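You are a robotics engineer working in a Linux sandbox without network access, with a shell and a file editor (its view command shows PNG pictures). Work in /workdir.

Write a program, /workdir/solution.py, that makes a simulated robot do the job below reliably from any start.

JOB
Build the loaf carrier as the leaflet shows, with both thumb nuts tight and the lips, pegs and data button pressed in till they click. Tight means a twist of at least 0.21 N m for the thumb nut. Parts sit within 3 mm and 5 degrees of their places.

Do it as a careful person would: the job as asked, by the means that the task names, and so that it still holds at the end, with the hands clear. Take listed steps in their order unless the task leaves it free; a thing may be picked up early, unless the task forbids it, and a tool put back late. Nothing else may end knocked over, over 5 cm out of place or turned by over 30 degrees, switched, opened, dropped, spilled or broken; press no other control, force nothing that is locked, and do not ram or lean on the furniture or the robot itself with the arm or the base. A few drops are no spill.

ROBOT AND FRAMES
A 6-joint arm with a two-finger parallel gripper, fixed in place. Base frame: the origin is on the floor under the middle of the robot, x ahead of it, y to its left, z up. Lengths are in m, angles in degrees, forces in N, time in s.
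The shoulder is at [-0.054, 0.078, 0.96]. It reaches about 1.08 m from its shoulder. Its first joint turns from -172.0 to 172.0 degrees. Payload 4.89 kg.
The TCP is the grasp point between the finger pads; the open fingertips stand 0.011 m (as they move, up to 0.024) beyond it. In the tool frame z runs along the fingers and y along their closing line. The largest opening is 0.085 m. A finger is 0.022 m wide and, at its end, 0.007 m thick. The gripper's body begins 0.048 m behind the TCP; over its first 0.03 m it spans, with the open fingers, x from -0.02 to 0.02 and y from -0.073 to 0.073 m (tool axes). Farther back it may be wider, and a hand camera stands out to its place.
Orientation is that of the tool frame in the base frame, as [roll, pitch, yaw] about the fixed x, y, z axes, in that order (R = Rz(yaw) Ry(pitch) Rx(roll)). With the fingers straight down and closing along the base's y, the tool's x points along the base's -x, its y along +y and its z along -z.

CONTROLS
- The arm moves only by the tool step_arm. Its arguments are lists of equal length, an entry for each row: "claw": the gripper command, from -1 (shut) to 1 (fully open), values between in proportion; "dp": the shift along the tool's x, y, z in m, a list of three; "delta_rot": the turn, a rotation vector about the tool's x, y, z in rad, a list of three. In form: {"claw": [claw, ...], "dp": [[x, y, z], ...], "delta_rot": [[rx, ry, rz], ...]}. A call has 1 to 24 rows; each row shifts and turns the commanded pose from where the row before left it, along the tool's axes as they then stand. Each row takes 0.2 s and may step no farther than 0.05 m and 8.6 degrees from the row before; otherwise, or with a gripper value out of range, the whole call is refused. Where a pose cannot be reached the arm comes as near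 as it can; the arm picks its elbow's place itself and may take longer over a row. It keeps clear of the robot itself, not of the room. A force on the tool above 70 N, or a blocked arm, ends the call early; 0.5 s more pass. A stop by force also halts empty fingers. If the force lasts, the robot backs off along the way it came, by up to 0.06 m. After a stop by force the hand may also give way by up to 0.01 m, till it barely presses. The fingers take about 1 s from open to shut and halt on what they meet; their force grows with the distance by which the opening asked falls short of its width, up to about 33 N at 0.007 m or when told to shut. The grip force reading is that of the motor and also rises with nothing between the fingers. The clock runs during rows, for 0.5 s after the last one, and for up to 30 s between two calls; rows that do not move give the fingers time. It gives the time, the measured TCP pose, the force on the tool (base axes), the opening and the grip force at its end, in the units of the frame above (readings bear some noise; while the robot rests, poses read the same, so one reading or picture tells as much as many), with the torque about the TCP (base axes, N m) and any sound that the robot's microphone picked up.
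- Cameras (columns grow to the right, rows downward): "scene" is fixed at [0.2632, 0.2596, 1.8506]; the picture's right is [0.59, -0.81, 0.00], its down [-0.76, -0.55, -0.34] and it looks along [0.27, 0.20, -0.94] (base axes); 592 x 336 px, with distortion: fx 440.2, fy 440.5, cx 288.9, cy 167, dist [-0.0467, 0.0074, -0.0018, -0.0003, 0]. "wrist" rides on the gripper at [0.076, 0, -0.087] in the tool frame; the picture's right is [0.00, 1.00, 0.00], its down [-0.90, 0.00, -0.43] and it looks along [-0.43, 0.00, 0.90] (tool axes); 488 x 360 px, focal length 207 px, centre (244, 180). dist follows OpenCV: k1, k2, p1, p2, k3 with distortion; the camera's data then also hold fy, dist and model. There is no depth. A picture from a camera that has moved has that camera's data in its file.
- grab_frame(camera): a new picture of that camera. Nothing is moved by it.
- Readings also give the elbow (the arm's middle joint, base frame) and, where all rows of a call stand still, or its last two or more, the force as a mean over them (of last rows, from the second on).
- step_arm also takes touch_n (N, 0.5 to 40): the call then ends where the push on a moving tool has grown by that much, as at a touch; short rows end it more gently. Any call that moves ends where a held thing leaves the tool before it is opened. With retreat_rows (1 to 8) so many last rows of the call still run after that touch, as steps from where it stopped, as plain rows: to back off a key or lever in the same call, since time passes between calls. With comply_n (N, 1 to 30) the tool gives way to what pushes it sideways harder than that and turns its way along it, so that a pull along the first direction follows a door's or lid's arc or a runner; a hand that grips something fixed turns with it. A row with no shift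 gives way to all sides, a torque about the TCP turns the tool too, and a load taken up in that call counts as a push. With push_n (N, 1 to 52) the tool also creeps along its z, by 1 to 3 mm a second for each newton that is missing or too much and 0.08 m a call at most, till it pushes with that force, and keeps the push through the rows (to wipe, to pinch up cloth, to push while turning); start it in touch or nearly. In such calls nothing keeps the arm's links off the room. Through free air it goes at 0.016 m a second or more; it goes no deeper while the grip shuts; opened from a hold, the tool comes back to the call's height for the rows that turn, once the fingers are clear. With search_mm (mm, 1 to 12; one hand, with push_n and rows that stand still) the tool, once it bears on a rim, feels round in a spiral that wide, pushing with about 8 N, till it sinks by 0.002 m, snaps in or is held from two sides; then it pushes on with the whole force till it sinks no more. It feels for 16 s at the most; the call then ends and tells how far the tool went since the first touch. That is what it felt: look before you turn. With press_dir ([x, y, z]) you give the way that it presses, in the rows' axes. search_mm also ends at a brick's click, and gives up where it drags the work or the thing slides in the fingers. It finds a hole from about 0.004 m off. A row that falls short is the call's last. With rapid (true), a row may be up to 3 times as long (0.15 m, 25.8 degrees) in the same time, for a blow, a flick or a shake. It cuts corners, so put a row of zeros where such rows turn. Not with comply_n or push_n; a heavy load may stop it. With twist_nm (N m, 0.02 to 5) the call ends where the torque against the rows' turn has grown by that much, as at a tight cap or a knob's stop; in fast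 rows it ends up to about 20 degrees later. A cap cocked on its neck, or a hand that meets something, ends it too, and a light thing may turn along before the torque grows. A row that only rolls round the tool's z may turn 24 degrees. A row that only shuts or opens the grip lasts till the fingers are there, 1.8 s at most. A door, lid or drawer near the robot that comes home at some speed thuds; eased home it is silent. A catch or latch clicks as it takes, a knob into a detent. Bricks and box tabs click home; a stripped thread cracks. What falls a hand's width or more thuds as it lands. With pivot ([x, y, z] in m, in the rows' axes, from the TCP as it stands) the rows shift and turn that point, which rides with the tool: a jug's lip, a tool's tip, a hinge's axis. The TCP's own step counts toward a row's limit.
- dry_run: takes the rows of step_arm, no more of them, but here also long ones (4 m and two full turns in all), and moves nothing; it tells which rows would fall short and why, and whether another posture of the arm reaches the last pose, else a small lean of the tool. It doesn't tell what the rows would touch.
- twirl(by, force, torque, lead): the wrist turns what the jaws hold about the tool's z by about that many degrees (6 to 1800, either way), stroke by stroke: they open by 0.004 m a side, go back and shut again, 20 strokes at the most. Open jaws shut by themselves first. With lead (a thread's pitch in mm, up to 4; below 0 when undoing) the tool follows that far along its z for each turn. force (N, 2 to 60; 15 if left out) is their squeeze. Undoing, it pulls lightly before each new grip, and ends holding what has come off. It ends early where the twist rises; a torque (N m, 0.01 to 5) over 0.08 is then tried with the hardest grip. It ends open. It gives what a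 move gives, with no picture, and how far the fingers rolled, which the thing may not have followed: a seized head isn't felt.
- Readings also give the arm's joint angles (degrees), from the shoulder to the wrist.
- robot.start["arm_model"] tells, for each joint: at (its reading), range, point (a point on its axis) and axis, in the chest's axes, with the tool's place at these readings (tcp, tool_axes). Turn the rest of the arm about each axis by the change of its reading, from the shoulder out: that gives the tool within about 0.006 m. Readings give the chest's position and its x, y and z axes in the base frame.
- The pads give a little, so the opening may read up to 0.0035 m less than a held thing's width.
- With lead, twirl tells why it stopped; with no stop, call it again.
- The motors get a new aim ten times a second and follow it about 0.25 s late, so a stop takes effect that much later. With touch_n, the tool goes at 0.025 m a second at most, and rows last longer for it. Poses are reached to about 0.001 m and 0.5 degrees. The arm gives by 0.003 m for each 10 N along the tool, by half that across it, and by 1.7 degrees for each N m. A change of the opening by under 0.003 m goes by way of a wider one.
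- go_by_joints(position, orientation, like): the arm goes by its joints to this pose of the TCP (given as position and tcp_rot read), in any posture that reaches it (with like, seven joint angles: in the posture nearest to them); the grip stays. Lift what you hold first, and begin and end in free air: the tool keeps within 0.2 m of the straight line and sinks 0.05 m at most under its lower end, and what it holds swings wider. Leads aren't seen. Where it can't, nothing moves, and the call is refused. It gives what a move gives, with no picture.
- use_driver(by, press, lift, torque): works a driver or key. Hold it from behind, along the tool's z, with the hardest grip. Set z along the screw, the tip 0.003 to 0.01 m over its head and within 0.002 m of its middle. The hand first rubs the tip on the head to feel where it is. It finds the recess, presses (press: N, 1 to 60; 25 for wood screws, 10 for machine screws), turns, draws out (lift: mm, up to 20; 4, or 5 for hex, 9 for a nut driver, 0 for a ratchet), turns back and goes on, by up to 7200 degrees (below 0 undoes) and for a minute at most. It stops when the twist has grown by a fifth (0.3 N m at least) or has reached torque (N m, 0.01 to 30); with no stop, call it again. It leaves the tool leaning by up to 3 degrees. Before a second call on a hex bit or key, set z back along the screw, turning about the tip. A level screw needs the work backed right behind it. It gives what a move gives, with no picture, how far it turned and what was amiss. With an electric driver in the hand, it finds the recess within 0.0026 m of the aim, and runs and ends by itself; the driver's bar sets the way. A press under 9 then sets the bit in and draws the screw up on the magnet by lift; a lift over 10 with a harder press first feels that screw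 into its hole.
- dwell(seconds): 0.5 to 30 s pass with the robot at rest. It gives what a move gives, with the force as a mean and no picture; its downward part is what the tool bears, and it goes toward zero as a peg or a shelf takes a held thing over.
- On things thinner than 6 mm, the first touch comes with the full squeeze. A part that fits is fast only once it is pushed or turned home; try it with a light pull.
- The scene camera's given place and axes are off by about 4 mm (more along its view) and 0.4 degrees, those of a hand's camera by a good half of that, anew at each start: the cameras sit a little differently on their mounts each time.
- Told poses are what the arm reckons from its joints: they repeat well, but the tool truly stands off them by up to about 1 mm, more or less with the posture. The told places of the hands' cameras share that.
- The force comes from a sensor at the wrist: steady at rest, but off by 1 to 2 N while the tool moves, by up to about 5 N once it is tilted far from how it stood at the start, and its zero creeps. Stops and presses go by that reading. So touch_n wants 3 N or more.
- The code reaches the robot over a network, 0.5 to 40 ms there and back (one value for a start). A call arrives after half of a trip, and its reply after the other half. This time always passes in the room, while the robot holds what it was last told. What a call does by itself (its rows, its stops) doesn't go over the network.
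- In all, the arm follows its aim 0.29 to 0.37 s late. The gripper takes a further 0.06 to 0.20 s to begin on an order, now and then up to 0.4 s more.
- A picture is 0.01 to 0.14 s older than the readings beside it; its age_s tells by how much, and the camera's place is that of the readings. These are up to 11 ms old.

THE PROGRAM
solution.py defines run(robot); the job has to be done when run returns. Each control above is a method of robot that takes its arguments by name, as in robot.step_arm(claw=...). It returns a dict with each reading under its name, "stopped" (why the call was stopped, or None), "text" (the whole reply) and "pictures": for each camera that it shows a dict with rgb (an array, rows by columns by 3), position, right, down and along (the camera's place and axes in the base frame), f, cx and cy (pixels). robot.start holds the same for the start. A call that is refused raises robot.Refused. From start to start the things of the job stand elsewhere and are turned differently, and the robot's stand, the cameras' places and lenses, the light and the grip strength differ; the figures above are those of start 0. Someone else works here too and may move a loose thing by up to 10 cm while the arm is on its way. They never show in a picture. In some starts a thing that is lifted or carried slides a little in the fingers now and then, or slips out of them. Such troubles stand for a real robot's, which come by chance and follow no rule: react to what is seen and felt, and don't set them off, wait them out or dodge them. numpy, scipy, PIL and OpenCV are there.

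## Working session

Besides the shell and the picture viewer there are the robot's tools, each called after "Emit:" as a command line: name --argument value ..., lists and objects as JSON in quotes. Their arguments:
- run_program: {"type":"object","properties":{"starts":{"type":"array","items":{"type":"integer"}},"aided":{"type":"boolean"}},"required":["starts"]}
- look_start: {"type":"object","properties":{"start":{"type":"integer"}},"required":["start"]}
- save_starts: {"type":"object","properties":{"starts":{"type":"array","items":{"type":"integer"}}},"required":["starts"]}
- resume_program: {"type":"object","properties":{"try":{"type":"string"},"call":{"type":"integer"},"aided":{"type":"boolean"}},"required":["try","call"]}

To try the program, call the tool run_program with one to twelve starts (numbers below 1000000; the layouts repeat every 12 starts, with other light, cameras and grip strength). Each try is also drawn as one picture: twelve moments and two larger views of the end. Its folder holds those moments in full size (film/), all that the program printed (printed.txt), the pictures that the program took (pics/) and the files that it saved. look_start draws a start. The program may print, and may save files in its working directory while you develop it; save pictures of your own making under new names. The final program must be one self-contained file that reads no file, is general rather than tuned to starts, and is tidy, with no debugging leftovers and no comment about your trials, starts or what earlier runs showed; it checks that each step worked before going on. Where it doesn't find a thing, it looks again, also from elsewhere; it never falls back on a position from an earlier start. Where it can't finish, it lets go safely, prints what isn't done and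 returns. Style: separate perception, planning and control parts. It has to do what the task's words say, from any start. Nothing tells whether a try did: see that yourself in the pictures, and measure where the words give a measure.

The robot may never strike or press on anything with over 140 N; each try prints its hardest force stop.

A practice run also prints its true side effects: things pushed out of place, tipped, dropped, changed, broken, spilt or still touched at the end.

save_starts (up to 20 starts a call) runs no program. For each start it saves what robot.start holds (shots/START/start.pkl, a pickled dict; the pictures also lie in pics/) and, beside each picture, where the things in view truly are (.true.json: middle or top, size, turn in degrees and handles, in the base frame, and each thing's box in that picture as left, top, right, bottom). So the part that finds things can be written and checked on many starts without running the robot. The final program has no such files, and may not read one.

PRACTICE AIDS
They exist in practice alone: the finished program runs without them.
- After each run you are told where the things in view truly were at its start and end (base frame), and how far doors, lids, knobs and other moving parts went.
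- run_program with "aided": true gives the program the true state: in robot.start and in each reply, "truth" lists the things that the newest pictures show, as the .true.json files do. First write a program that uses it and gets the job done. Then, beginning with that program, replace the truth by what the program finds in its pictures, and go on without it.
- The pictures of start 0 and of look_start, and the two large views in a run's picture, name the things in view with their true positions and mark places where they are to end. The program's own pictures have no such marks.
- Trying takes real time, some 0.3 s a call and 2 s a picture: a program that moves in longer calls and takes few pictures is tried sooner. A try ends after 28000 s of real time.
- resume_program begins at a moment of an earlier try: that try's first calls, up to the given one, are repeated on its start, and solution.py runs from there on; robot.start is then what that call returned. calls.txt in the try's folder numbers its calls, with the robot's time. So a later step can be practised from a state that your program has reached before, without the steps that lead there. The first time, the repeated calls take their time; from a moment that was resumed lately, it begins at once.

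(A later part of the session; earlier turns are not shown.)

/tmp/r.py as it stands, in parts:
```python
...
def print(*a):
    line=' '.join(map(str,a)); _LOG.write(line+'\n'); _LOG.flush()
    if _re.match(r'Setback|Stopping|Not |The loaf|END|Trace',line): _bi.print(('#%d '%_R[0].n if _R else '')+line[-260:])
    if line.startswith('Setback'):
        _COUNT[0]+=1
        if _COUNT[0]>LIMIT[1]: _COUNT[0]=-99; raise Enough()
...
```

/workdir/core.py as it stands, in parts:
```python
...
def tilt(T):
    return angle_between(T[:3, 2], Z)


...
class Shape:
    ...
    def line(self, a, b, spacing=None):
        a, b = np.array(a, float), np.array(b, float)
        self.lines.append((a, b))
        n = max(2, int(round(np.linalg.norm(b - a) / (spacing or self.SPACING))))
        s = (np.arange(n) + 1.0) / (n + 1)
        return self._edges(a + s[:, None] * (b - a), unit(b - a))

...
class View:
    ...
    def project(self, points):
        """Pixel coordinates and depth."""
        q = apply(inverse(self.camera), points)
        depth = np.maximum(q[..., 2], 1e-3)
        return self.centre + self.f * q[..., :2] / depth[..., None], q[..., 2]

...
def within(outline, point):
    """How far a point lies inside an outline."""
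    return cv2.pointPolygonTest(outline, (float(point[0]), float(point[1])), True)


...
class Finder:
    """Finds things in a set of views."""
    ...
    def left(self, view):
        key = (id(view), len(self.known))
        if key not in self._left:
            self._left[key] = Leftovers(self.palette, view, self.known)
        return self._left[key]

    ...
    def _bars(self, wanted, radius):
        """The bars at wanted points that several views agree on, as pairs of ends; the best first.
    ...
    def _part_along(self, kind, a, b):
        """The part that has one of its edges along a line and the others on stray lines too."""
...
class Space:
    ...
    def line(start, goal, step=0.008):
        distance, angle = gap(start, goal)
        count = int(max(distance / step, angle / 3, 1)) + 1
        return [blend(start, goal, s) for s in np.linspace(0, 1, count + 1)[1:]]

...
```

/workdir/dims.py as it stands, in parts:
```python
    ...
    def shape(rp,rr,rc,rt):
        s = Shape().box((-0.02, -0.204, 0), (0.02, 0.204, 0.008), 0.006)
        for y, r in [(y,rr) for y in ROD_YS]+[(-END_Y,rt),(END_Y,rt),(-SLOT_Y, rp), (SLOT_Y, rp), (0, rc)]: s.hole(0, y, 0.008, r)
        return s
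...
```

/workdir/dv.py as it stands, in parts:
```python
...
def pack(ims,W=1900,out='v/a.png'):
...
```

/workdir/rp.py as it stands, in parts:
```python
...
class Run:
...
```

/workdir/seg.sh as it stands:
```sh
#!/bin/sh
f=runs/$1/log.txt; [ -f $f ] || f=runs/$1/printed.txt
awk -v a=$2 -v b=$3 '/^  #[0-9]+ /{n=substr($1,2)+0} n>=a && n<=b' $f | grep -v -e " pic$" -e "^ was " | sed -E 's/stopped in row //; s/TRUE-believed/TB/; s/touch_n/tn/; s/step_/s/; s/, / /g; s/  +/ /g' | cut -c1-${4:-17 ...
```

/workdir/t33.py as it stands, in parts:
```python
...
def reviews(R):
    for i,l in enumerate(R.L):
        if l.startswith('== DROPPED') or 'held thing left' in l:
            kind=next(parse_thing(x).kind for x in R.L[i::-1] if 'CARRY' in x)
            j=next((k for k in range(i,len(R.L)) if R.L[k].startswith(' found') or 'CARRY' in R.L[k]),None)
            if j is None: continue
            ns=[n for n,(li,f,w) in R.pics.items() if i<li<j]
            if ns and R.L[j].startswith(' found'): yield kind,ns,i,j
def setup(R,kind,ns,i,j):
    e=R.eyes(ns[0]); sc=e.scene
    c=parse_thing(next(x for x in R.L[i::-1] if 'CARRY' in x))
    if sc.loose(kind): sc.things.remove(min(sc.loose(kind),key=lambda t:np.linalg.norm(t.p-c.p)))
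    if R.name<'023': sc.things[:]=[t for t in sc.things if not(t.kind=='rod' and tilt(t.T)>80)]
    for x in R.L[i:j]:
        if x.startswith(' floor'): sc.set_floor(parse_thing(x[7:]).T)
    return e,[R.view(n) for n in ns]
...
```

View /workdir/v/a.png

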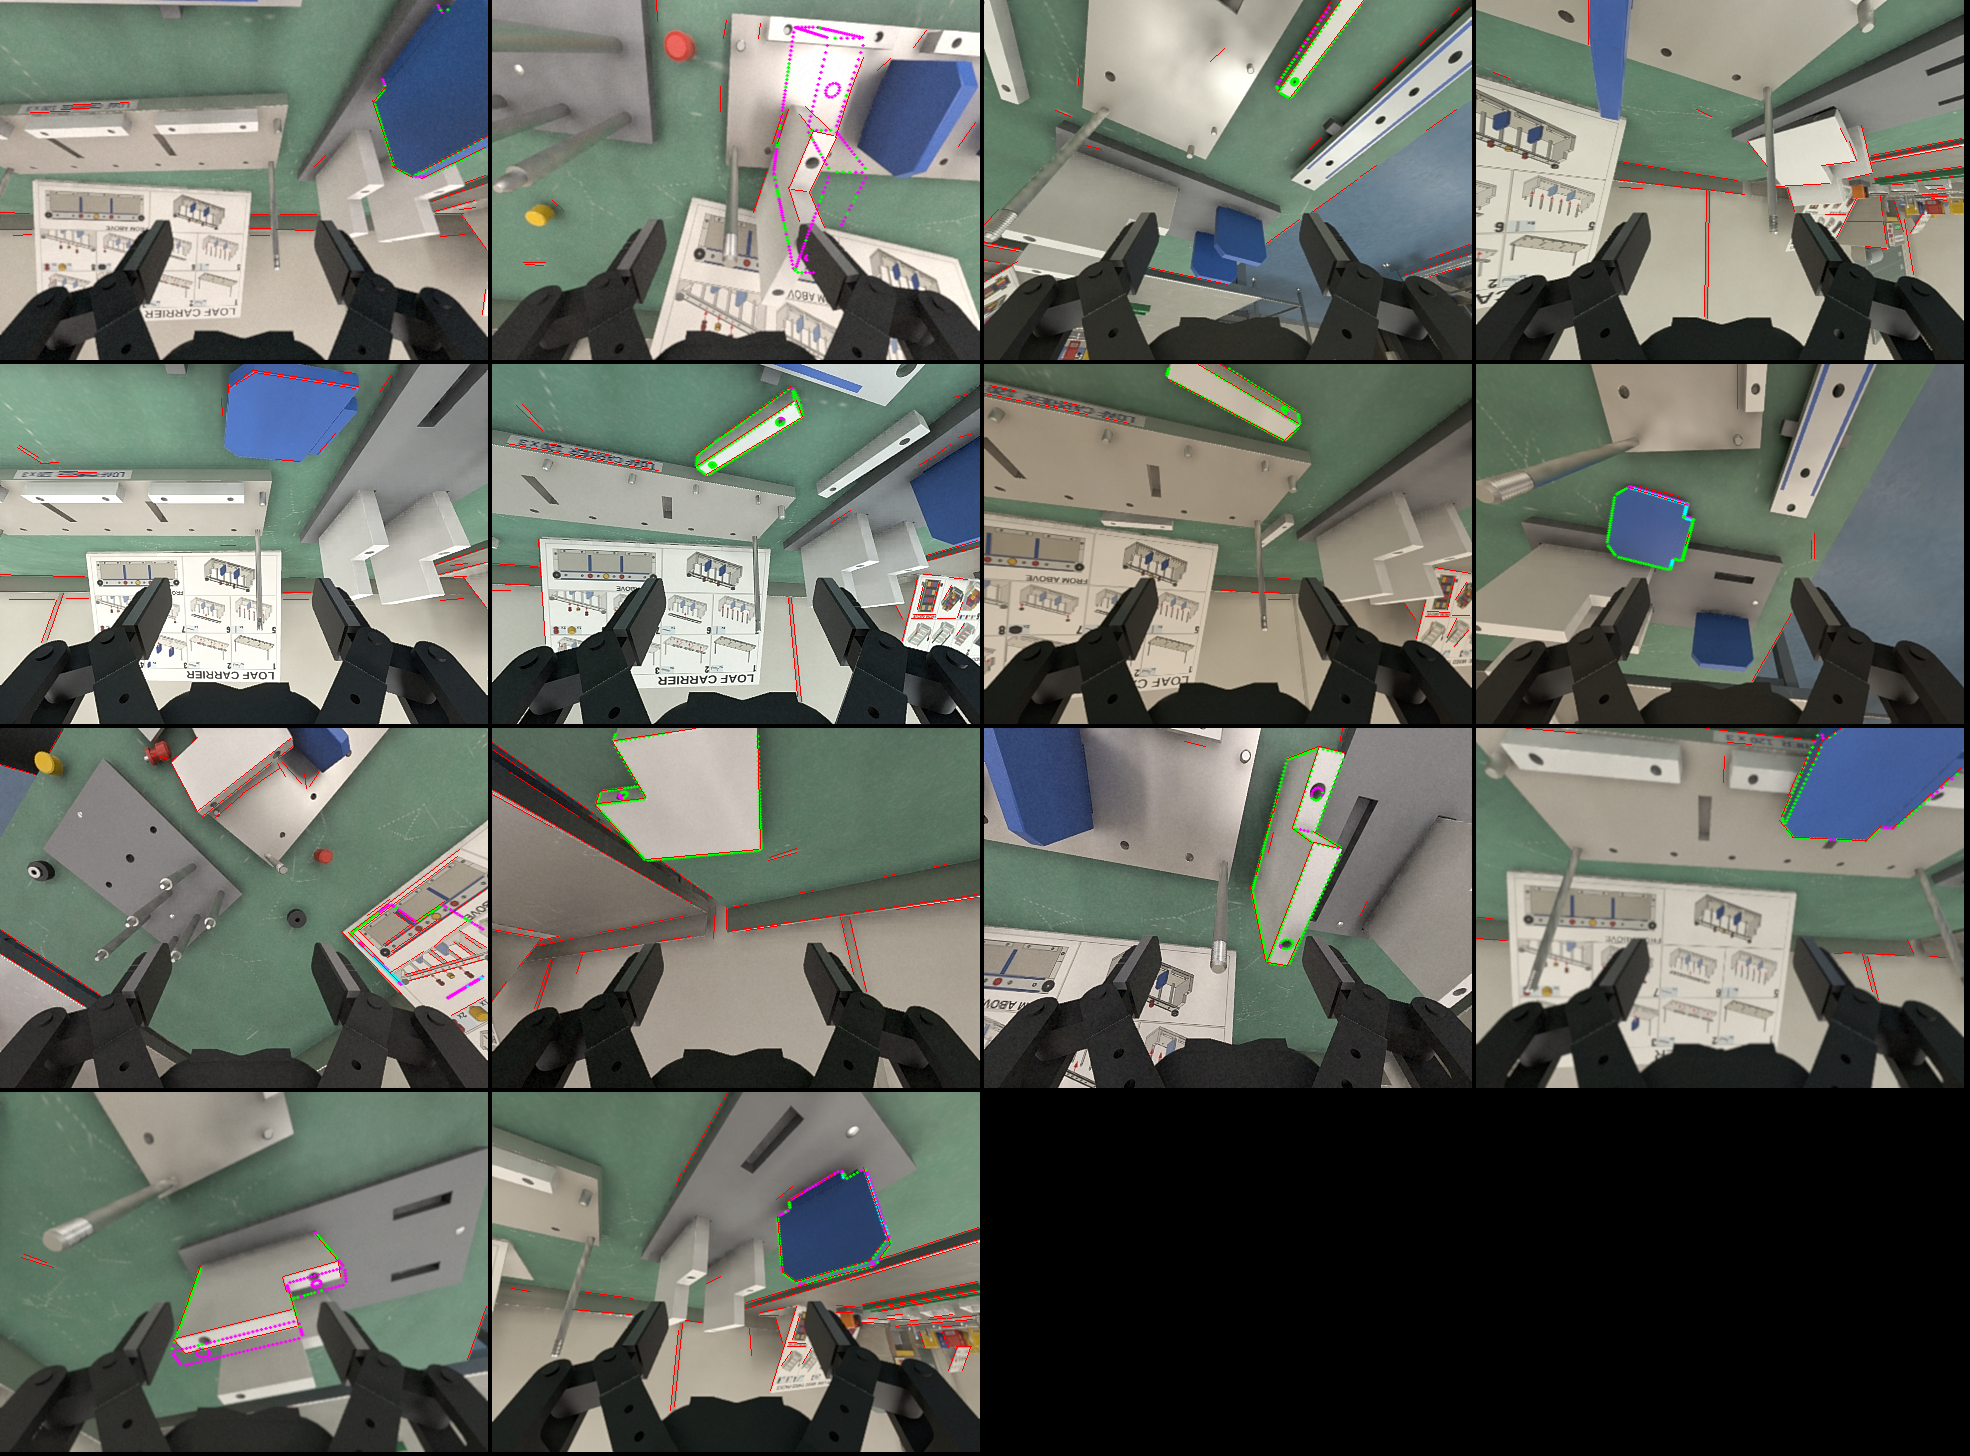

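```bash
cd /workdir && cat > t35.py <<'EOF'
# debug by_edges: t35.py run n0 kind
from t33 import *
R=Run(sys.argv[1])
for kind,ns,i,j in reviews(R):
    if ns[0]!=int(sys.argv[2]): continue
    e,V=setup(R,kind,ns,i,j)
    f=Finder(e.palette,V,e.scene.things)
    bars=f._bars(lambda p: within(e.scene.bench,p)>0.012,0.0)
    print(len(bars),ns)
    for a,b in bars[:14]:
        t=f._part_along(kind,a,b)
        print((a*1000).round(),(b*1000).round(),'%.0f'%(1000*np.linalg.norm(a-b)), t and ((t.middle*1000).round(),round(tilt(t.T)),round(t.match,2)))
    ims=[]
    for v in V:
        im=cv2.cvtColor(v.rgb,cv2.COLOR_RGB2BGR).copy()
        for a,b in f.left(v).lines: cv2.line(im,tuple(a.astype(int)),tuple(b.astype(int)),(0,0,255),1)
        for k,ab in enumerate(bars[:14]):
            p=v.project(ab)[0].astype(int); cv2.line(im,tuple(p[0]),tuple(p[1]),(255,255,0),1)
        ims.append(im)
    pack(ims,W=1970)
EOF
python3 t35.py 028_start101 225
```

```text
48 [225, 227, 229, 231, 233, 235, 237]
[696. 293. 758.] [628. 284. 767.] 69 (array([658., 295., 822.]), 8, np.float64(0.43))
[689. 298. 743.] [675. 289. 764.] 26 (array([665., 290., 807.]), 127, np.float64(0.07))
[653. 353. 746.] [632. 344. 761.] 27 (array([618., 336., 795.]), 135, np.float64(0.06))
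[674. 292. 758.] [703. 293. 758.] 29 (array([652., 294., 825.]), 90, np.float64(0.26))
[524. 311. 740.] [551. 331. 740.] 34 (array([556., 288., 786.]), 130, np.float64(0.05))
[650. 299. 740.] [681. 291. 758.] 37 (array([668., 291., 817.]), 32, np.float64(0.05))
[574. 367. 842.] [549. 344. 815.] 44 (array([622., 321., 851.]), 124, np.float64(0.09))
[634. 344. 761.] [604. 345. 758.] 29 (array([664., 309., 813.]), 28, np.float64(0.15))
[547. 227. 815.] [569. 245. 836.] 35 (array([623., 244., 796.]), 126, np.float64(0.11))
[562. 172. 743.] [591. 170. 740.] 29 (array([626., 233., 751.]), 101, np.float64(0.04))
[563. 170. 740.] [595. 169. 740.] 32 (array([624., 229., 758.]), 89, np.float64(0.06))
[668. 352. 749.] [615. 348. 752.] 53 (array([670., 322., 804.]), 94, np.float64(0.05))
[541. 396. 806.] [509. 400. 773.] 46 (array([557., 336., 812.]), 95, np.float64(0.02))
[597. 280. 773.] [674. 290. 761.] 78 (array([656., 295., 823.]), 8, np.float64(0.44))
```

View /workdir/v/a.png

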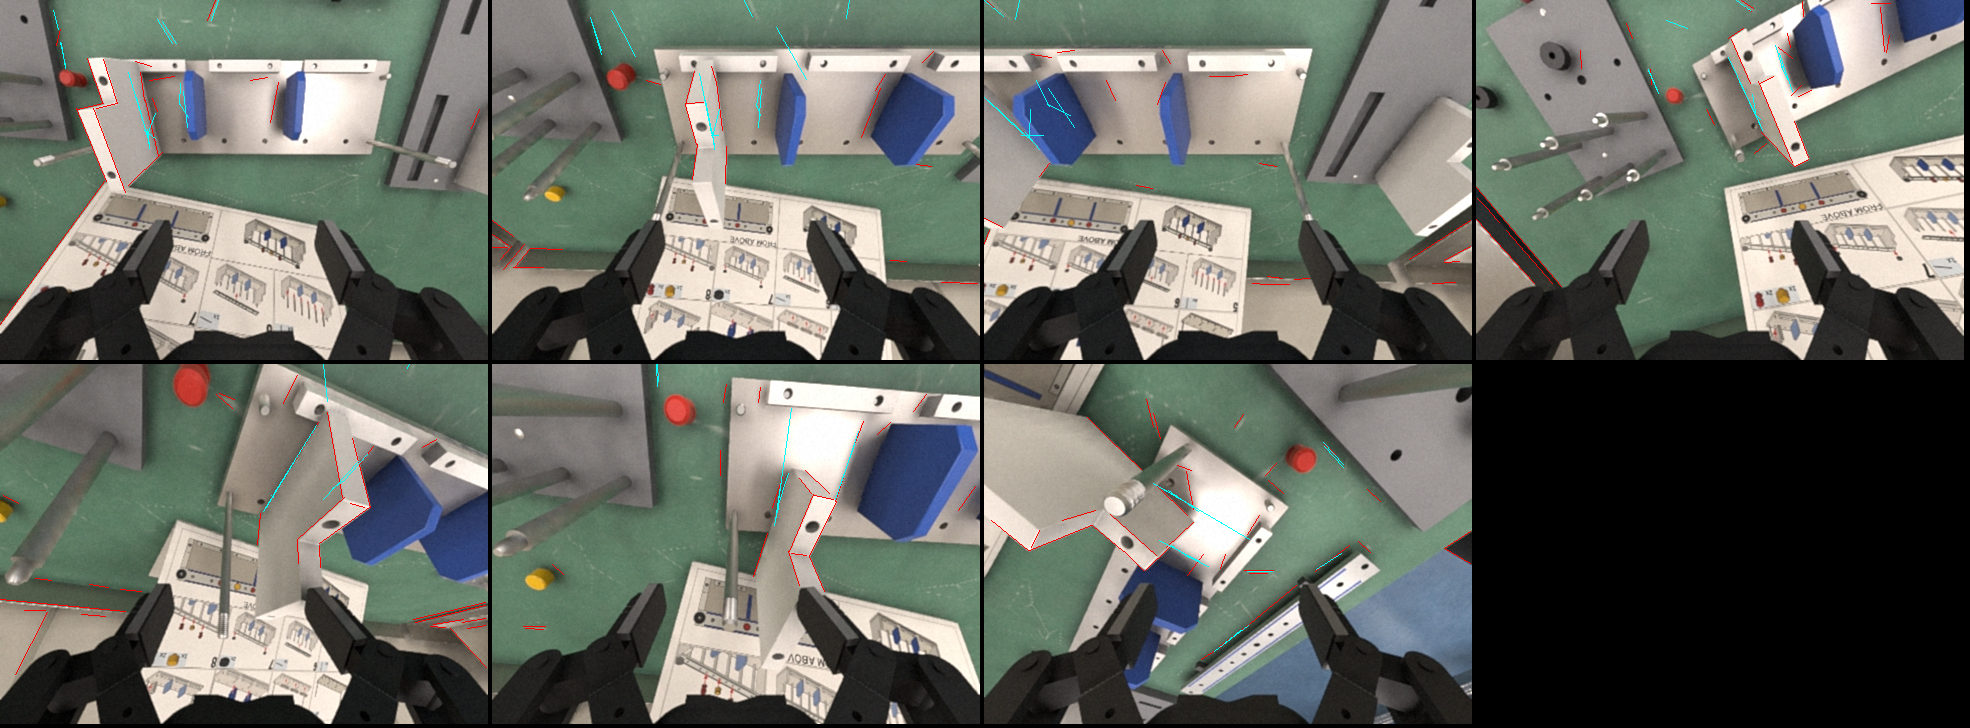

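```bash
cd /workdir && ./seg.sh 028_start101 222 240 170 | head -40; python3 t35.py 028_start109 224; cp v/a.png v/b.png;  python3 t35.py 028_start116 308; cp v/a.png v/c.png; python3 t35.py 028_start110 134; python3 -c "
import cv2,numpy as np
ims=[cv2.imread(f'v/{n}.png') for n in 'bca']
W=max(i.shape[1] for i in ims)
cv2.imwrite('v/d.png',np.vstack([np.pad(i,((0,0),(0,W-i.shape[1]),(0,0))) for i in ims]))"
```

```text
 #222 t425 s5 [ 651.8 245.3 1033.6] [-179.8 25.2 -176.2] F[0.8 -0.1 1.6] T[0.0 0.21 0.03] w0.0 
Setback: a part has slipped in the fingers.
 #223 t426 s3 [ 651.8 245.3 1033.6] [-179.8 25.2 -176.2] F[0.3 -0.2 1.5] T[0.02 0.14 0.04] w0.0 
== t426 #223 REVIEW [ 652. 245. 1034.]
== t426 #223 LOCATE_FLOOR
 #224 t429 s11 [700.7 444.5 991.3] [-179.8 -6.0 -176.2] F[0.2 -0.5 0.7] T[0.09 0.03 0.0] w85.3 
 #226 t432 s9 [628.3 319.6 943.1] [-179.7 19.0 -176.4] F[0.0 -0.2 1.7] T[0.02 0.09 0.03] w85.3 
 #228 t435 s11 [613. 558.9 943. ] [-179.7 19.0 -176.4] F[0.0 -1.0 1.1] T[0.12 0.06 0.07] w85.3 
 floor 0.72 floor [634.3 440.3 756.5] [ 0. -0. 3.8] m0.00 TB [-0.3 -0.3 -0. ] yaw -86.0 tilt 0 (1.6s)
 #230 t440 s14 [712.8 220. 981.5] [-179.9 -6.0 157.5] F[0.2 0.0 0.5] T[-0.01 0.06 0.02] w85.3 
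 #232 t444 s12 [654.4 246.5 888.9] [179.2 30.2 -157.8] F[-1.7 -0.3 12.2] T[0.41 0.23 0.1] w86.1 
 #234 t446 s7 [696.7 250.9 882.5] [-179.7 5.8 -172.6] F[-1.2 0.5 8.5] T[0.27 0.15 0.06] w86.1 
 #236 t452 s24 [625.8 279. 879.2] [179.4 6.1 -52.8] F[-0.5 0.0 0.5] T[0.01 -0.06 0.01] w85.3 
 track peg [609.4 193.3 747. ] [-0. -0. -0.] m0.74 TRUE none
 reconsidered True peg [609.4 193.3 747. ] [-0. -0. -0.] m0.74 TRUE none
 height None end plate [661.8 729.8 744. ] [ 0. -0. 0.] m0.13 TB [-1.8 80.2 0. ] yaw -90.0 tilt 0
 height None end plate [621.3 635.9 756.5] [ 0. -0. 3.8] m0.11 TB [ 38.7 174.1 -12.5] yaw -90.0 tilt 0
 height None end plate [647.4 244.7 756.5] [ 0. -0. 3.8] m0.23 TB [81.6 54.3 -2.5] yaw -96.0 tilt 14
 found (21.7s)
== t452 #237 SEARCH
 #238 t480 s24 [634.3 -14.1 962.4] [175.0 -3.6 160.6] F[0.1 -0.3 0.7] T[0.03 0.06 0.0] w85.3 
 #239 t484 s12 [ 592.2 -130.6 959.8] [180.0 -6.4 94.1] F[0.1 0.9 0.8] T[-0.12 0.04 0.02] w85.3 
66 [224, 226, 228, 230, 232, 234, 236]
[816. 765. 824.] [746. 764. 830.] 71 (array([762., 722., 789.]), 57, np.float64(0.26))
[830. 764. 824.] [747. 770. 827.] 83 (array([762., 722., 789.]), 57, np.float64(0.26))
[827. 777. 821.] [829. 793. 857.] 40 (array([835., 820., 862.]), 155, np.float64(0.22))
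[642. 692. 860.] [664. 715. 851.] 33 (array([696., 719., 860.]), 76, np.float64(0.15))
[821. 765. 824.] [746. 766. 830.] 75 (array([762., 722., 789.]), 56, np.float64(0.26))
[825. 670. 761.] [833. 767. 821.] 115 (array([762., 722., 789.]), 57, np.float64(0.26))
[826. 671. 761.] [832. 763. 821.] 110 (array([762., 722., 789.]), 57, np.float64(0.26))
[828. 670. 758.] [828. 718. 794.] 60 (array([762., 722., 789.]), 57, np.float64(0.26))
[825. 673. 764.] [830. 762. 824.] 107 (array([762., 722., 789.]), 57, np.float64(0.26))
[828. 672. 761.] [828. 710. 791.] 49 (array([762., 722., 789.]), 57, np.float64(0.26))
[830. 764. 824.] [743. 766. 830.] 87 (array([762., 722., 789.]), 57, np.float64(0.26))
[826. 668. 758.] [833. 766. 821.] 116 (array([762., 722., 789.]), 57, np.float64(0.26))
[825. 668. 761.] [832. 759. 815.] 106 (array([762., 722., 789.]), 57, np.float64(0.26))
[680. 734. 854.] [673. 702. 857.] 33 (array([678., 680., 842.]), 6, np.float64(0.16))
136 [308, 310, 312, 314, 316, 318, 320]
[917. 297. 821.] [886. 294. 758.] 70 (array([915., 354., 817.]), 92, np.float64(0.38))
[884. 300. 761.] [922. 299. 821.] 71 (array([926., 355., 805.]), 91, np.float64(0.36))
[908. 295. 794.] [881. 296. 761.] 43 (array([920., 354., 813.]), 93, np.float64(0.38))
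[1067.  -15.  740.] [1065.   18.  740.] 33 (array([1086.,   -3.,  805.]), 88, np.float64(0.26))
[907. 378. 791.] [907. 417. 791.] 40 (array([961., 353., 786.]), 107, np.float64(0.38))
[916. 323. 788.] [908. 351. 791.] 30 (array([971., 368., 782.]), 95, np.float64(0.31))
[907. 375. 791.] [907. 418. 791.] 43 (array([964., 356., 785.]), 105, np.float64(0.36))
[890. 299. 752.] [951. 298. 815.] 87 (array([924., 354., 807.]), 86, np.float64(0.35))
[923. 398. 830.] [944. 401. 851.] 30 (array([930., 346., 804.]), 85, np.float64(0.34))
[988. 342. 770.] [995. 367. 764.] 26 (array([930., 363., 799.]), 101, np.float64(0.22))
[906. 353. 797.] [913. 323. 794.] 31 (array([974., 361., 776.]), 96, np.float64(0.34))
[888. 299. 755.] [910. 297. 824.] 72 (array([914., 356., 812.]), 91, np.float64(0.34))
[908. 380. 791.] [908. 419. 791.] 39 (array([964., 355., 787.]), 104, np.float64(0.36))
[881. 300. 761.] [916. 299. 812.] 62 (array([925., 357., 812.]), 90, np.float64(0.38))
26 [134, 136, 138, 140, 142, 144, 146]
[816. 409. 740.] [797. 439. 743.] 35 (array([801., 406., 784.]), 15, np.float64(0.0))
[814. 409. 740.] [795. 441. 743.] 37 (array([803., 402., 782.]), 93, np.float64(0.0))
[814. 410. 740.] [797. 441. 740.] 36 (array([796., 405., 775.]), 90, np.float64(0.0))
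[917. 104. 812.] [918. 133. 812.] 29 (array([958., 114., 811.]), 89, np.float64(0.0))
[917. 136. 812.] [917. 175. 812.] 39 (array([956., 144., 812.]), 93, np.float64(0.0))
[553. 339. 746.] [526. 318. 746.] 35 (array([509., 339., 783.]), 89, np.float64(0.0))
[525. 312. 740.] [554. 334. 740.] 36 (array([517., 340., 773.]), 32, np.float64(0.0))
[1014.   54.  752.] [1035.   88.  746.] 40 (array([1054.,   38.,  764.]), 113, np.float64(0.0))
[548. 331. 740.] [554. 350. 758.] 27 (array([516., 347., 774.]), 46, np.float64(0.0))
[523. 311. 740.] [554. 335. 740.] 39 (array([515., 332., 773.]), 88, np.float64(0.0))
[851. 146. 839.] [854. 172. 839.] 26 (array([894., 162., 821.]), 81, np.float64(0.0))
[812. 917. 803.] [826. 980. 779.] 69 (array([778., 961., 793.]), 106, np.float64(0.0))
[562. 170. 740.] [599. 169. 740.] 37 (array([597., 191., 771.]), 86, np.float64(0.0))
[524. 668. 755.] [546. 667. 743.] 25 (array([516., 622., 768.]), 121, np.float64(0.34))
```

```bash
cd /workdir && cat src/60_grasps.py
```

```text
# ======================================================================
# Planning, part 2: how to hold a part and how to put it in its place
# ======================================================================

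BACK_OFF = 0.045        # the straight way along the fingers to and from a part
PULL_OUT = 0.018        # the straight lift that frees a part from its rack
HOVER = 0.02            # height of the last look over the entry
RELEASE = 0.004         # how far each finger opens to let go
ROD_OPENING = 0.03      # the opening with which a tie rod is approached
SIGHT_SLANT = 6.0       # degrees between the fingers and the middle of the camera's free view

Hold = namedtuple('Hold', 'cost tool width lean purchase')
Pick = namedtuple('Pick', 'cost tool opening spin')
Site = namedtuple('Site', 'base goals entry')       # goals are poses on a base thing, if any
Drop = namedtuple('Drop', 'cost goal spin')
Move = namedtuple('Move', 'cost thing pick hold site')
Stroke = namedtuple('Stroke', 'thing tool shift force')     # without force, it hooks from behind


def _holds(anchors, closings, width, bites, lean_cost, approach=-Z):
    """Tool poses in a part's frame. The pads close on an anchor and reach past it by a bite."""
    leans = [0] + [k * a for a in (7, 15, 25, 35, 45, 55, 70, 90, 120, 135, 150) for k in (1, -1)]
    holds = []
    for (anchor, cost), y, lean, bite in itertools.product(anchors, closings, leans + [180], bites):
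        z = turn(y, lean) @ approach
        tcp = np.array(anchor) - z * (fingertip_z(width) - bite)
        cost += lean_cost * abs(lean) + 300 * (bites[0] - bite)
        holds.append(Hold(cost, pose(tcp, np.stack([np.cross(y, z), y, z], 1)), width,
                          angle_between(z, -Z), None))
    return holds


def _end_on(hold):
    """Tells whether the camera would look along the part's axis, and not see it slide."""
    return abs(unit(CAMERA_AT - PINCH) @ hold.tool[2, :3]) > np.cos(np.radians(25))


def _purchase(kind, hold):
    """How far in from their rims the pads bear on a part."""
    x, back = (grid((0.01, 0.001), (0.018, 0.001)) + (0, 0.018)).T
    inside, solids = np.minimum(0.011 - np.abs(x), back), SHAPES[kind].solids.moved(inverse(hold.tool))
    faces = [np.column_stack([x, 0 * x + side * (hold.width / 2 - 0.00025), fingertip_z(hold.width) - back])
             for side in (-1, 1)]
    return min(inside[solids.distance(face) < 0].max(initial=0) for face in faces)


def _ranked(kind, holds):
    """The holds that give enough purchase, the best first."""
    rated = [(hold, _purchase(kind, hold)) for hold in holds]
    return sorted((hold._replace(cost=hold.cost + 300 * max(0.006 - purchase, 0), purchase=purchase)
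                   for hold, purchase in rated if purchase > 0.0015), key=lambda hold: hold.cost)


HOLDS = {kind: _ranked(kind, holds) for kind, holds in {
    'lip': _holds([((0, y, 0.009), 100 * abs(y)) for y in (0, -0.015, 0.015, -0.03, 0.03)],
                  [X], 0.014, (0.006, 0.003, 0.0, -0.003), 0.05)
    + _holds([((0, y, 0.008), 3) for y in (-0.03, 0.03)], [Z], 0.016, (0.003, 0.0, -0.003), 0.02, -X),
    'divider': _holds([((0, 0, 0.056), 0), ((-0.024, 0, 0.05), 1), ((0.024, 0, 0.05), 1)],
                      [Y], 0.01, (0.012, 0.006), 0.02)
    + _holds([((0, 0, 0.042), 4), ((0, 0, 0.014), 5)], [X], 0.08, (0.0035, 0.0, -0.003, -0.0057), 0.02),
    'end plate': _holds([((0.009, 0, 0.096), 0), ((-0.004, 0, 0.098), 0.4), ((0.045, 0, 0.098), 1.5),
                         ((-0.046, 0, 0.056), 3), ((-0.053, 0, 0.063), 5), ((0, 0, 0.07), 4)],
                        [Y, -Y], 0.016, (0.016, 0.011, 0.006), 0.015)
    + [h for side in (Y, -Y) for h in
       _holds([((-0.04, 0, 0.038), 5)], [Z, -Z], 0.076, (0.005, 0.002, -0.0015), 0.02, side)],
    'rod': [h for h in _holds([((0, 0, 0.098), 0), ((0, 0, 0.07), 2)], [Y], 0.012,
                              (0.014, 0.0045, 0.0005, -0.002, -0.0043), 0.05) if not _end_on(h)],
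    'rail': _holds([((0, y, 0.004), 100 * abs(y)) for y in (0, -0.02, 0.02)],
                   [X], 0.04, (0.008, 0.004, 0.002), 0.1),
    'nut': _holds([((0, 0, 0.013), 0)], [Y], 0.032, (0.006, 0.003, 0.0, -0.0015, -0.003), 0.05),
    'peg': _holds([((0, 0, 0.0205), 0)], [Y], 0.02, (0.0175, 0.008, 0.004, 0.001), 0.05)
    + _holds([((0, 0, 0.0125), 3.5)], [Y], 0.02, (0.0048, 0.003, 0.0014), 0.05),
    'button': _holds([((0, 0, 0.009), 0)], [Y], 0.024, (0.006, 0.003, 0.0, -0.002), 0.05)
    + _holds([((0, 0, 0.0118), 1.5)], [Y], 0.024, (0.004,), 0.05),
}.items()}

# For mounting, the fingers point roughly the way of the push, and a part that takes a push
# sits well between the pads. An end plate jams on its tie rod unless it is held by its tall part.
MAX_LEAN = {'lip': 35, 'divider': 45, 'end plate': 55, 'rod': 55, 'rail': 15, 'nut': 0,
            'peg': 55, 'button': 55}
MOUNTING_HOLDS = {kind: [h for h in holds if h.lean < MAX_LEAN[kind] + 0.1
                         and (kind not in SNAPS + ('rod',) or h.purchase > 0.0075)
                         and (kind != 'end plate' or h.tool[2, 3] > 0.09)]
                  for kind, holds in HOLDS.items()}


@lru_cache(maxsize=None)
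def symmetries(kind):
    """The motions, in a part's frame, that leave it as it is."""
    spins = range(0, 360, 15) if kind in ROUND else (0,) if kind == 'end plate' else (0, 180)
    ends = [np.eye(4)] + [pose((0, 0, RAIL_Z), turn(X, 180))] * (kind == 'rod')
    return np.array([pose(R=turn(Z, a)) @ end for end in ends for a in spins])


def backed(tool, by=BACK_OFF):
    return shifted(tool, -by * tool[:3, 2])


def aligned(grip, hold):
    """A part's pose in the tool frame once the closing pads have squared and centred it."""
    anchor = apply(hold.tool, PINCH)
    R = rotation_between(grip[:3, :3] @ hold.tool[:3, 1], Y) @ grip[:3, :3]
    return pose(apply(grip, anchor) * (1, 0, 1) - R @ anchor, R)


def frame_of(site):
    return site.base.T if site.base else np.eye(4)


def rolls(thing):
    return thing.kind in ROUND and abs(thing.T[2, 2]) < 0.5


def from_above(tools, sideways):
    """Tells which tool poses point downward enough, with their closing line about level."""
    return (tools[..., 2, 2] < -0.3) & (np.abs(tools[..., 2, 1]) < sideways)


class Planner:
    """Chooses grasps and places among the things as they are believed to stand."""

    def __init__(self, chain, things):
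        self.chain, self.things = chain, things

    def space(self, opening, load=None, without=()):
        return Space(self.chain, [t for t in self.things if t not in without], opening, load)

    def vantage(self, space, target, distance, yaw, lean):
        """A pose from which the camera sees a target, along a line that leans toward `yaw`."""
        changes = sorted(itertools.product((0, 1, 2, 4), (0, 1, -1, 2, -2, 4, -4), (0, 1, -1, 2, 3)),
                         key=lambda c: np.abs(c).sum())
        for farther, swing, slant in changes:
            R = facing(yaw + 20 * swing, lean + 12 * slant - SIGHT_SLANT)
            sight = facing(yaw + 20 * swing, lean + 12 * slant)[:, 2]
            tool = pose(target - (distance + 0.04 * farther) * sight - R @ CAMERA_AT, R)
            if self.chain.spare(tool)[0] > 0.012 and space.clearance(tool, 0.03) >= 0.03:
                return tool
        return None

    def _strain(self, tools, lift):
        """A cost for poses near the end of the arm's reach (infinite beyond it), and a
        small one that keeps the last joint near the middle of its range."""
        q, spare = self.chain.joints(tools)
        for by in (-BACK_OFF * tools[:, :3, 2], lift * Z):
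            moved = tools.copy()
            moved[:, :3, 3] += by
            spare = np.minimum(spare, self.chain.spare(moved))
        cost = 150 * np.maximum(0.02 - spare, 0) + 0.1 * np.abs(q[:, 5])
        cost += 3 * np.maximum(np.abs(q[:, 5]) - 2.6, 0)
        return np.where(spare > LEAST_SPARE, cost, np.inf)

    @staticmethod
    def _tightness(space, tool, way):
        """A cost for little room round the hand at a pose and on its way; infinite for none."""
        if space.clearance(tool, 0.001, False) < 0.001:
            return np.inf
        least = 0.008
        for T in [shifted(tool, 0.005 * Z)] + way:
            least = space.clearance(T, least, False)
            if least < 0.0012:
                return np.inf
        return 5 * (1 - least / 0.008) ** 2

    @staticmethod
    def _blindness(space, tool, point):
        """A cost for a pose from which other things hide a point from the camera."""
        return float(space.solids.hide(apply(tool, CAMERA_AT), np.array([point]))[0])

    def pick(self, thing, hold, bound=np.inf, skews=(0,)):
        """The best way to come at a thing for a given hold, or None."""
        spins = symmetries(thing.kind)
        spins = spins[from_above(thing.T @ spins @ hold.tool, 0.65)]
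        options = [(turned(T, Z, skew, apply(T, PINCH)), skew, S)
                   for S, T in zip(spins, thing.T @ spins @ hold.tool) for skew in skews]
        if not options:
            return None
        costs = self._strain(np.array([T for T, *_ in options]), PULL_OUT)
        costs += [0.25 * abs(skew) + 0.3 * (1 + T[2, 2]) + 3 * abs(T[2, 1]) for T, skew, _ in options]
        if costs.min() >= bound:
            return None
        best, own = None, thing.solids()
        most = (FULL_OPENING - hold.width) / 2
        margins = sorted({min(m, most) for m in (0.016, 0.011, 0.008, 0.005, 0.003)}, reverse=True)
        shut = self.space(hold.width, without=[thing])
        for i in np.argsort(costs):
            tool, skew, spin = options[i]
            if costs[i] >= bound:
                break
            if any(shut.clearance(shifted(tool, h * Z), 0.001) < 0.001 for h in (0, PULL_OUT)):
                continue
            way = [backed(tool, by) for by in (0.015, 0.03, BACK_OFF)]
            costs[i] += self._blindness(shut, way[-1], thing.middle)
            for margin in margins:
                if margin > 0.008 and not skew:
                    continue
                space = shut.opened(hold.width + 2 * margin)
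                room = min(space.hand.clearance(T, own, 0.008) for T in (tool, way[0]))
                cost = costs[i] + 3 * (1 - room / 0.008) ** 2 if room > 0.002 else np.inf
                if cost < bound:
                    cost += self._tightness(space, tool, way)
                if cost < bound:
                    bound, best = cost, Pick(cost, tool, hold.width + 2 * margin, spin)
        return best

    def _drops(self, kind, grip, site):
        """The tool poses within reach that put a held part on a goal, cheapest first."""
        spins = symmetries(kind)
        tools = frame_of(site) @ np.array(site.goals)[:, None] @ spins @ inverse(grip)
        index = np.argwhere(from_above(tools, 0.2))
        tools = tools[tuple(index.T)]
        costs = self._strain(tools, site.entry + HOVER) + 0.01 * index[:, 0]
        costs += 3 * np.abs(tools[:, 2, 1])
        return [(tools[i], Drop(costs[i], site.goals[index[i, 0]], spins[index[i, 1]]))
                for i in np.argsort(costs) if np.isfinite(costs[i])]

    def drop(self, thing, grip, width, site, bound=np.inf, slack=0.0):
        """The best way to put a thing, held with a grip, on one of a site's goals; or None.
        The hand may be short of room below it by a slack."""
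        shut, best = self.space(width, without=[thing]), None
        space = shut.opened(min(width + 2 * RELEASE, FULL_OPENING))
        for tool, option in self._drops(thing.kind, grip, site):
            if option.cost >= bound:
                break
            tool = shifted(tool, slack * Z)
            if shut.clearance(tool, 0.001) >= 0.001:
                down = [shifted(tool, h * Z) for h in np.arange(site.entry + HOVER, 0.01, -0.03)]
                cost = option.cost + self._blindness(shut, down[0], (down[0] @ grip)[:3, 3])
                cost += self._tightness(space, tool, [backed(tool, 0.02), backed(tool)] + down)
                if cost < bound:
                    bound, best = cost, option._replace(cost=cost)
        return best

    def move(self, thing, site, holds=HOLDS, skews=(0,), bound=np.inf):
        """The cheapest way to take a thing to a site, or None."""
        best = None
        for hold in holds[thing.kind] if site.goals else ():
            if hold.cost >= bound - 0.3:
                break
            grip = inverse(hold.tool)
            if id(hold) in thing.failed or not self._drops(thing.kind, grip, site):
                continue
            pick = self.pick(thing, hold, bound - hold.cost, skews)
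            drop = pick and self.drop(thing, grip, hold.width, site, bound - hold.cost - pick.cost)
            if drop:
                bound = hold.cost + pick.cost + drop.cost
                best = Move(bound, thing, pick, hold, site)
        return best

    def reach_for(self, point, opening, bite, leans, without=()):
        """A pose with room round it whose fingertips reach past a point by a bite, or None."""
        space, outward = self.space(opening, without=without), heading(point - self.chain.base)
        for lean, swing in itertools.product(leans, (0, 30, -30, 60, -60, 90, -90, 135, -135)):
            R = facing(outward + swing, lean)
            tool = pose(point + (bite - fingertip_z(opening)) * R[:, 2], R)
            way = [backed(tool, by) for by in (0.015, 0.03, BACK_OFF)]
            if self._strain(tool[None], 0)[0] < 2 and self._tightness(space, tool, way) < 1.5:
                return tool
        return None

    def stroke(self, thing, shift):
        """How the lowest edge of the shut fingertips can draw a part along: from behind if there
        is room, else by pressing on it. A part that rolls escapes a pressing edge soon."""
        way, own, space = unit(shift), thing.solids(), self.space(0.0, without=[thing])
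        skin = apply(thing.T, thing.shape.skin)
        rear, low = ((thing.middle - skin) @ way).max(), skin[:, 2].min() + 0.003
        sideways = (0, 0.03, -0.03) if thing.kind == 'rod' else (0,)
        swings = sorted(np.arange(-180, 180, 20), key=lambda a: abs(wrap(a, 180)))
        for behind, lean, aside, swing in itertools.product(
                (rear + 0.011, rear + 0.004, 0.7 * rear, 0.35 * rear, 0), (10, 28, 45, -35, -55),
                sideways, swings):
            R = facing(heading(-way) + swing, lean)
            point = thing.middle - behind * way + aside * np.cross(Z, way)
            tool = pose(np.r_[point[:2], low] - R @ (0.011 * np.sign(lean), 0, fingertip_z(0.0)), R)
            if self._strain(tool[None], 0.03)[0] > 2 or space.clearance(shifted(tool, 0.03 * Z), 0.001) < 0.001:
                continue
            rise = next(h for h in np.arange(0, 0.3, 0.0007)
                        if space.hand.clearance(shifted(tool, h * Z), own, 0.001) > 0)
            hooks, tool = behind > rear, shifted(tool, rise * Z)
            if hooks and low + rise > thing.middle[2] + 0.001:
                continue
            trail = behind + 0.0075 * abs(R[:, 1] @ way)
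            by = min(2 * trail + 0.003, np.linalg.norm(shift)) * way if rolls(thing) and not hooks else shift
            by = by + hooks * (behind - rear) * way
            if space.passes(Space.line(shifted(tool, 0.025 * Z), tool) + Space.line(tool, shifted(tool, by)),
                            0.0008):
                return Stroke(thing, tool, by, 0 if hooks else 5 if rolls(thing) else 12)
        return None

    def pull(self, scene, rod, shift):
        """A pose that takes the floor by a tie rod, as low as there is room for the pull."""
        beside = self.space(ROD_OPENING, without=[scene.floor] + scene.mounted())
        for height, lean in itertools.product((0.03, 0.06, 0.134), (0, 15, 30, 45)):
            tool = self.reach_for(apply(scene.floor.T, rod + height * Z), ROD_OPENING, 0.008, [lean])
            if tool is not None and beside.passes(Space.line(tool, shifted(tool, shift)), 0.004):
                return tool
        return None

    def over_nut(self, T, yaw=None):
        """The pose that turns a nut at T."""
        yaw = heading(T[:3, 3] - self.chain.base) if yaw is None else yaw
        return pose(apply(T, HOLDS['nut'][0].tool[:3, 3]), facing(yaw))
```

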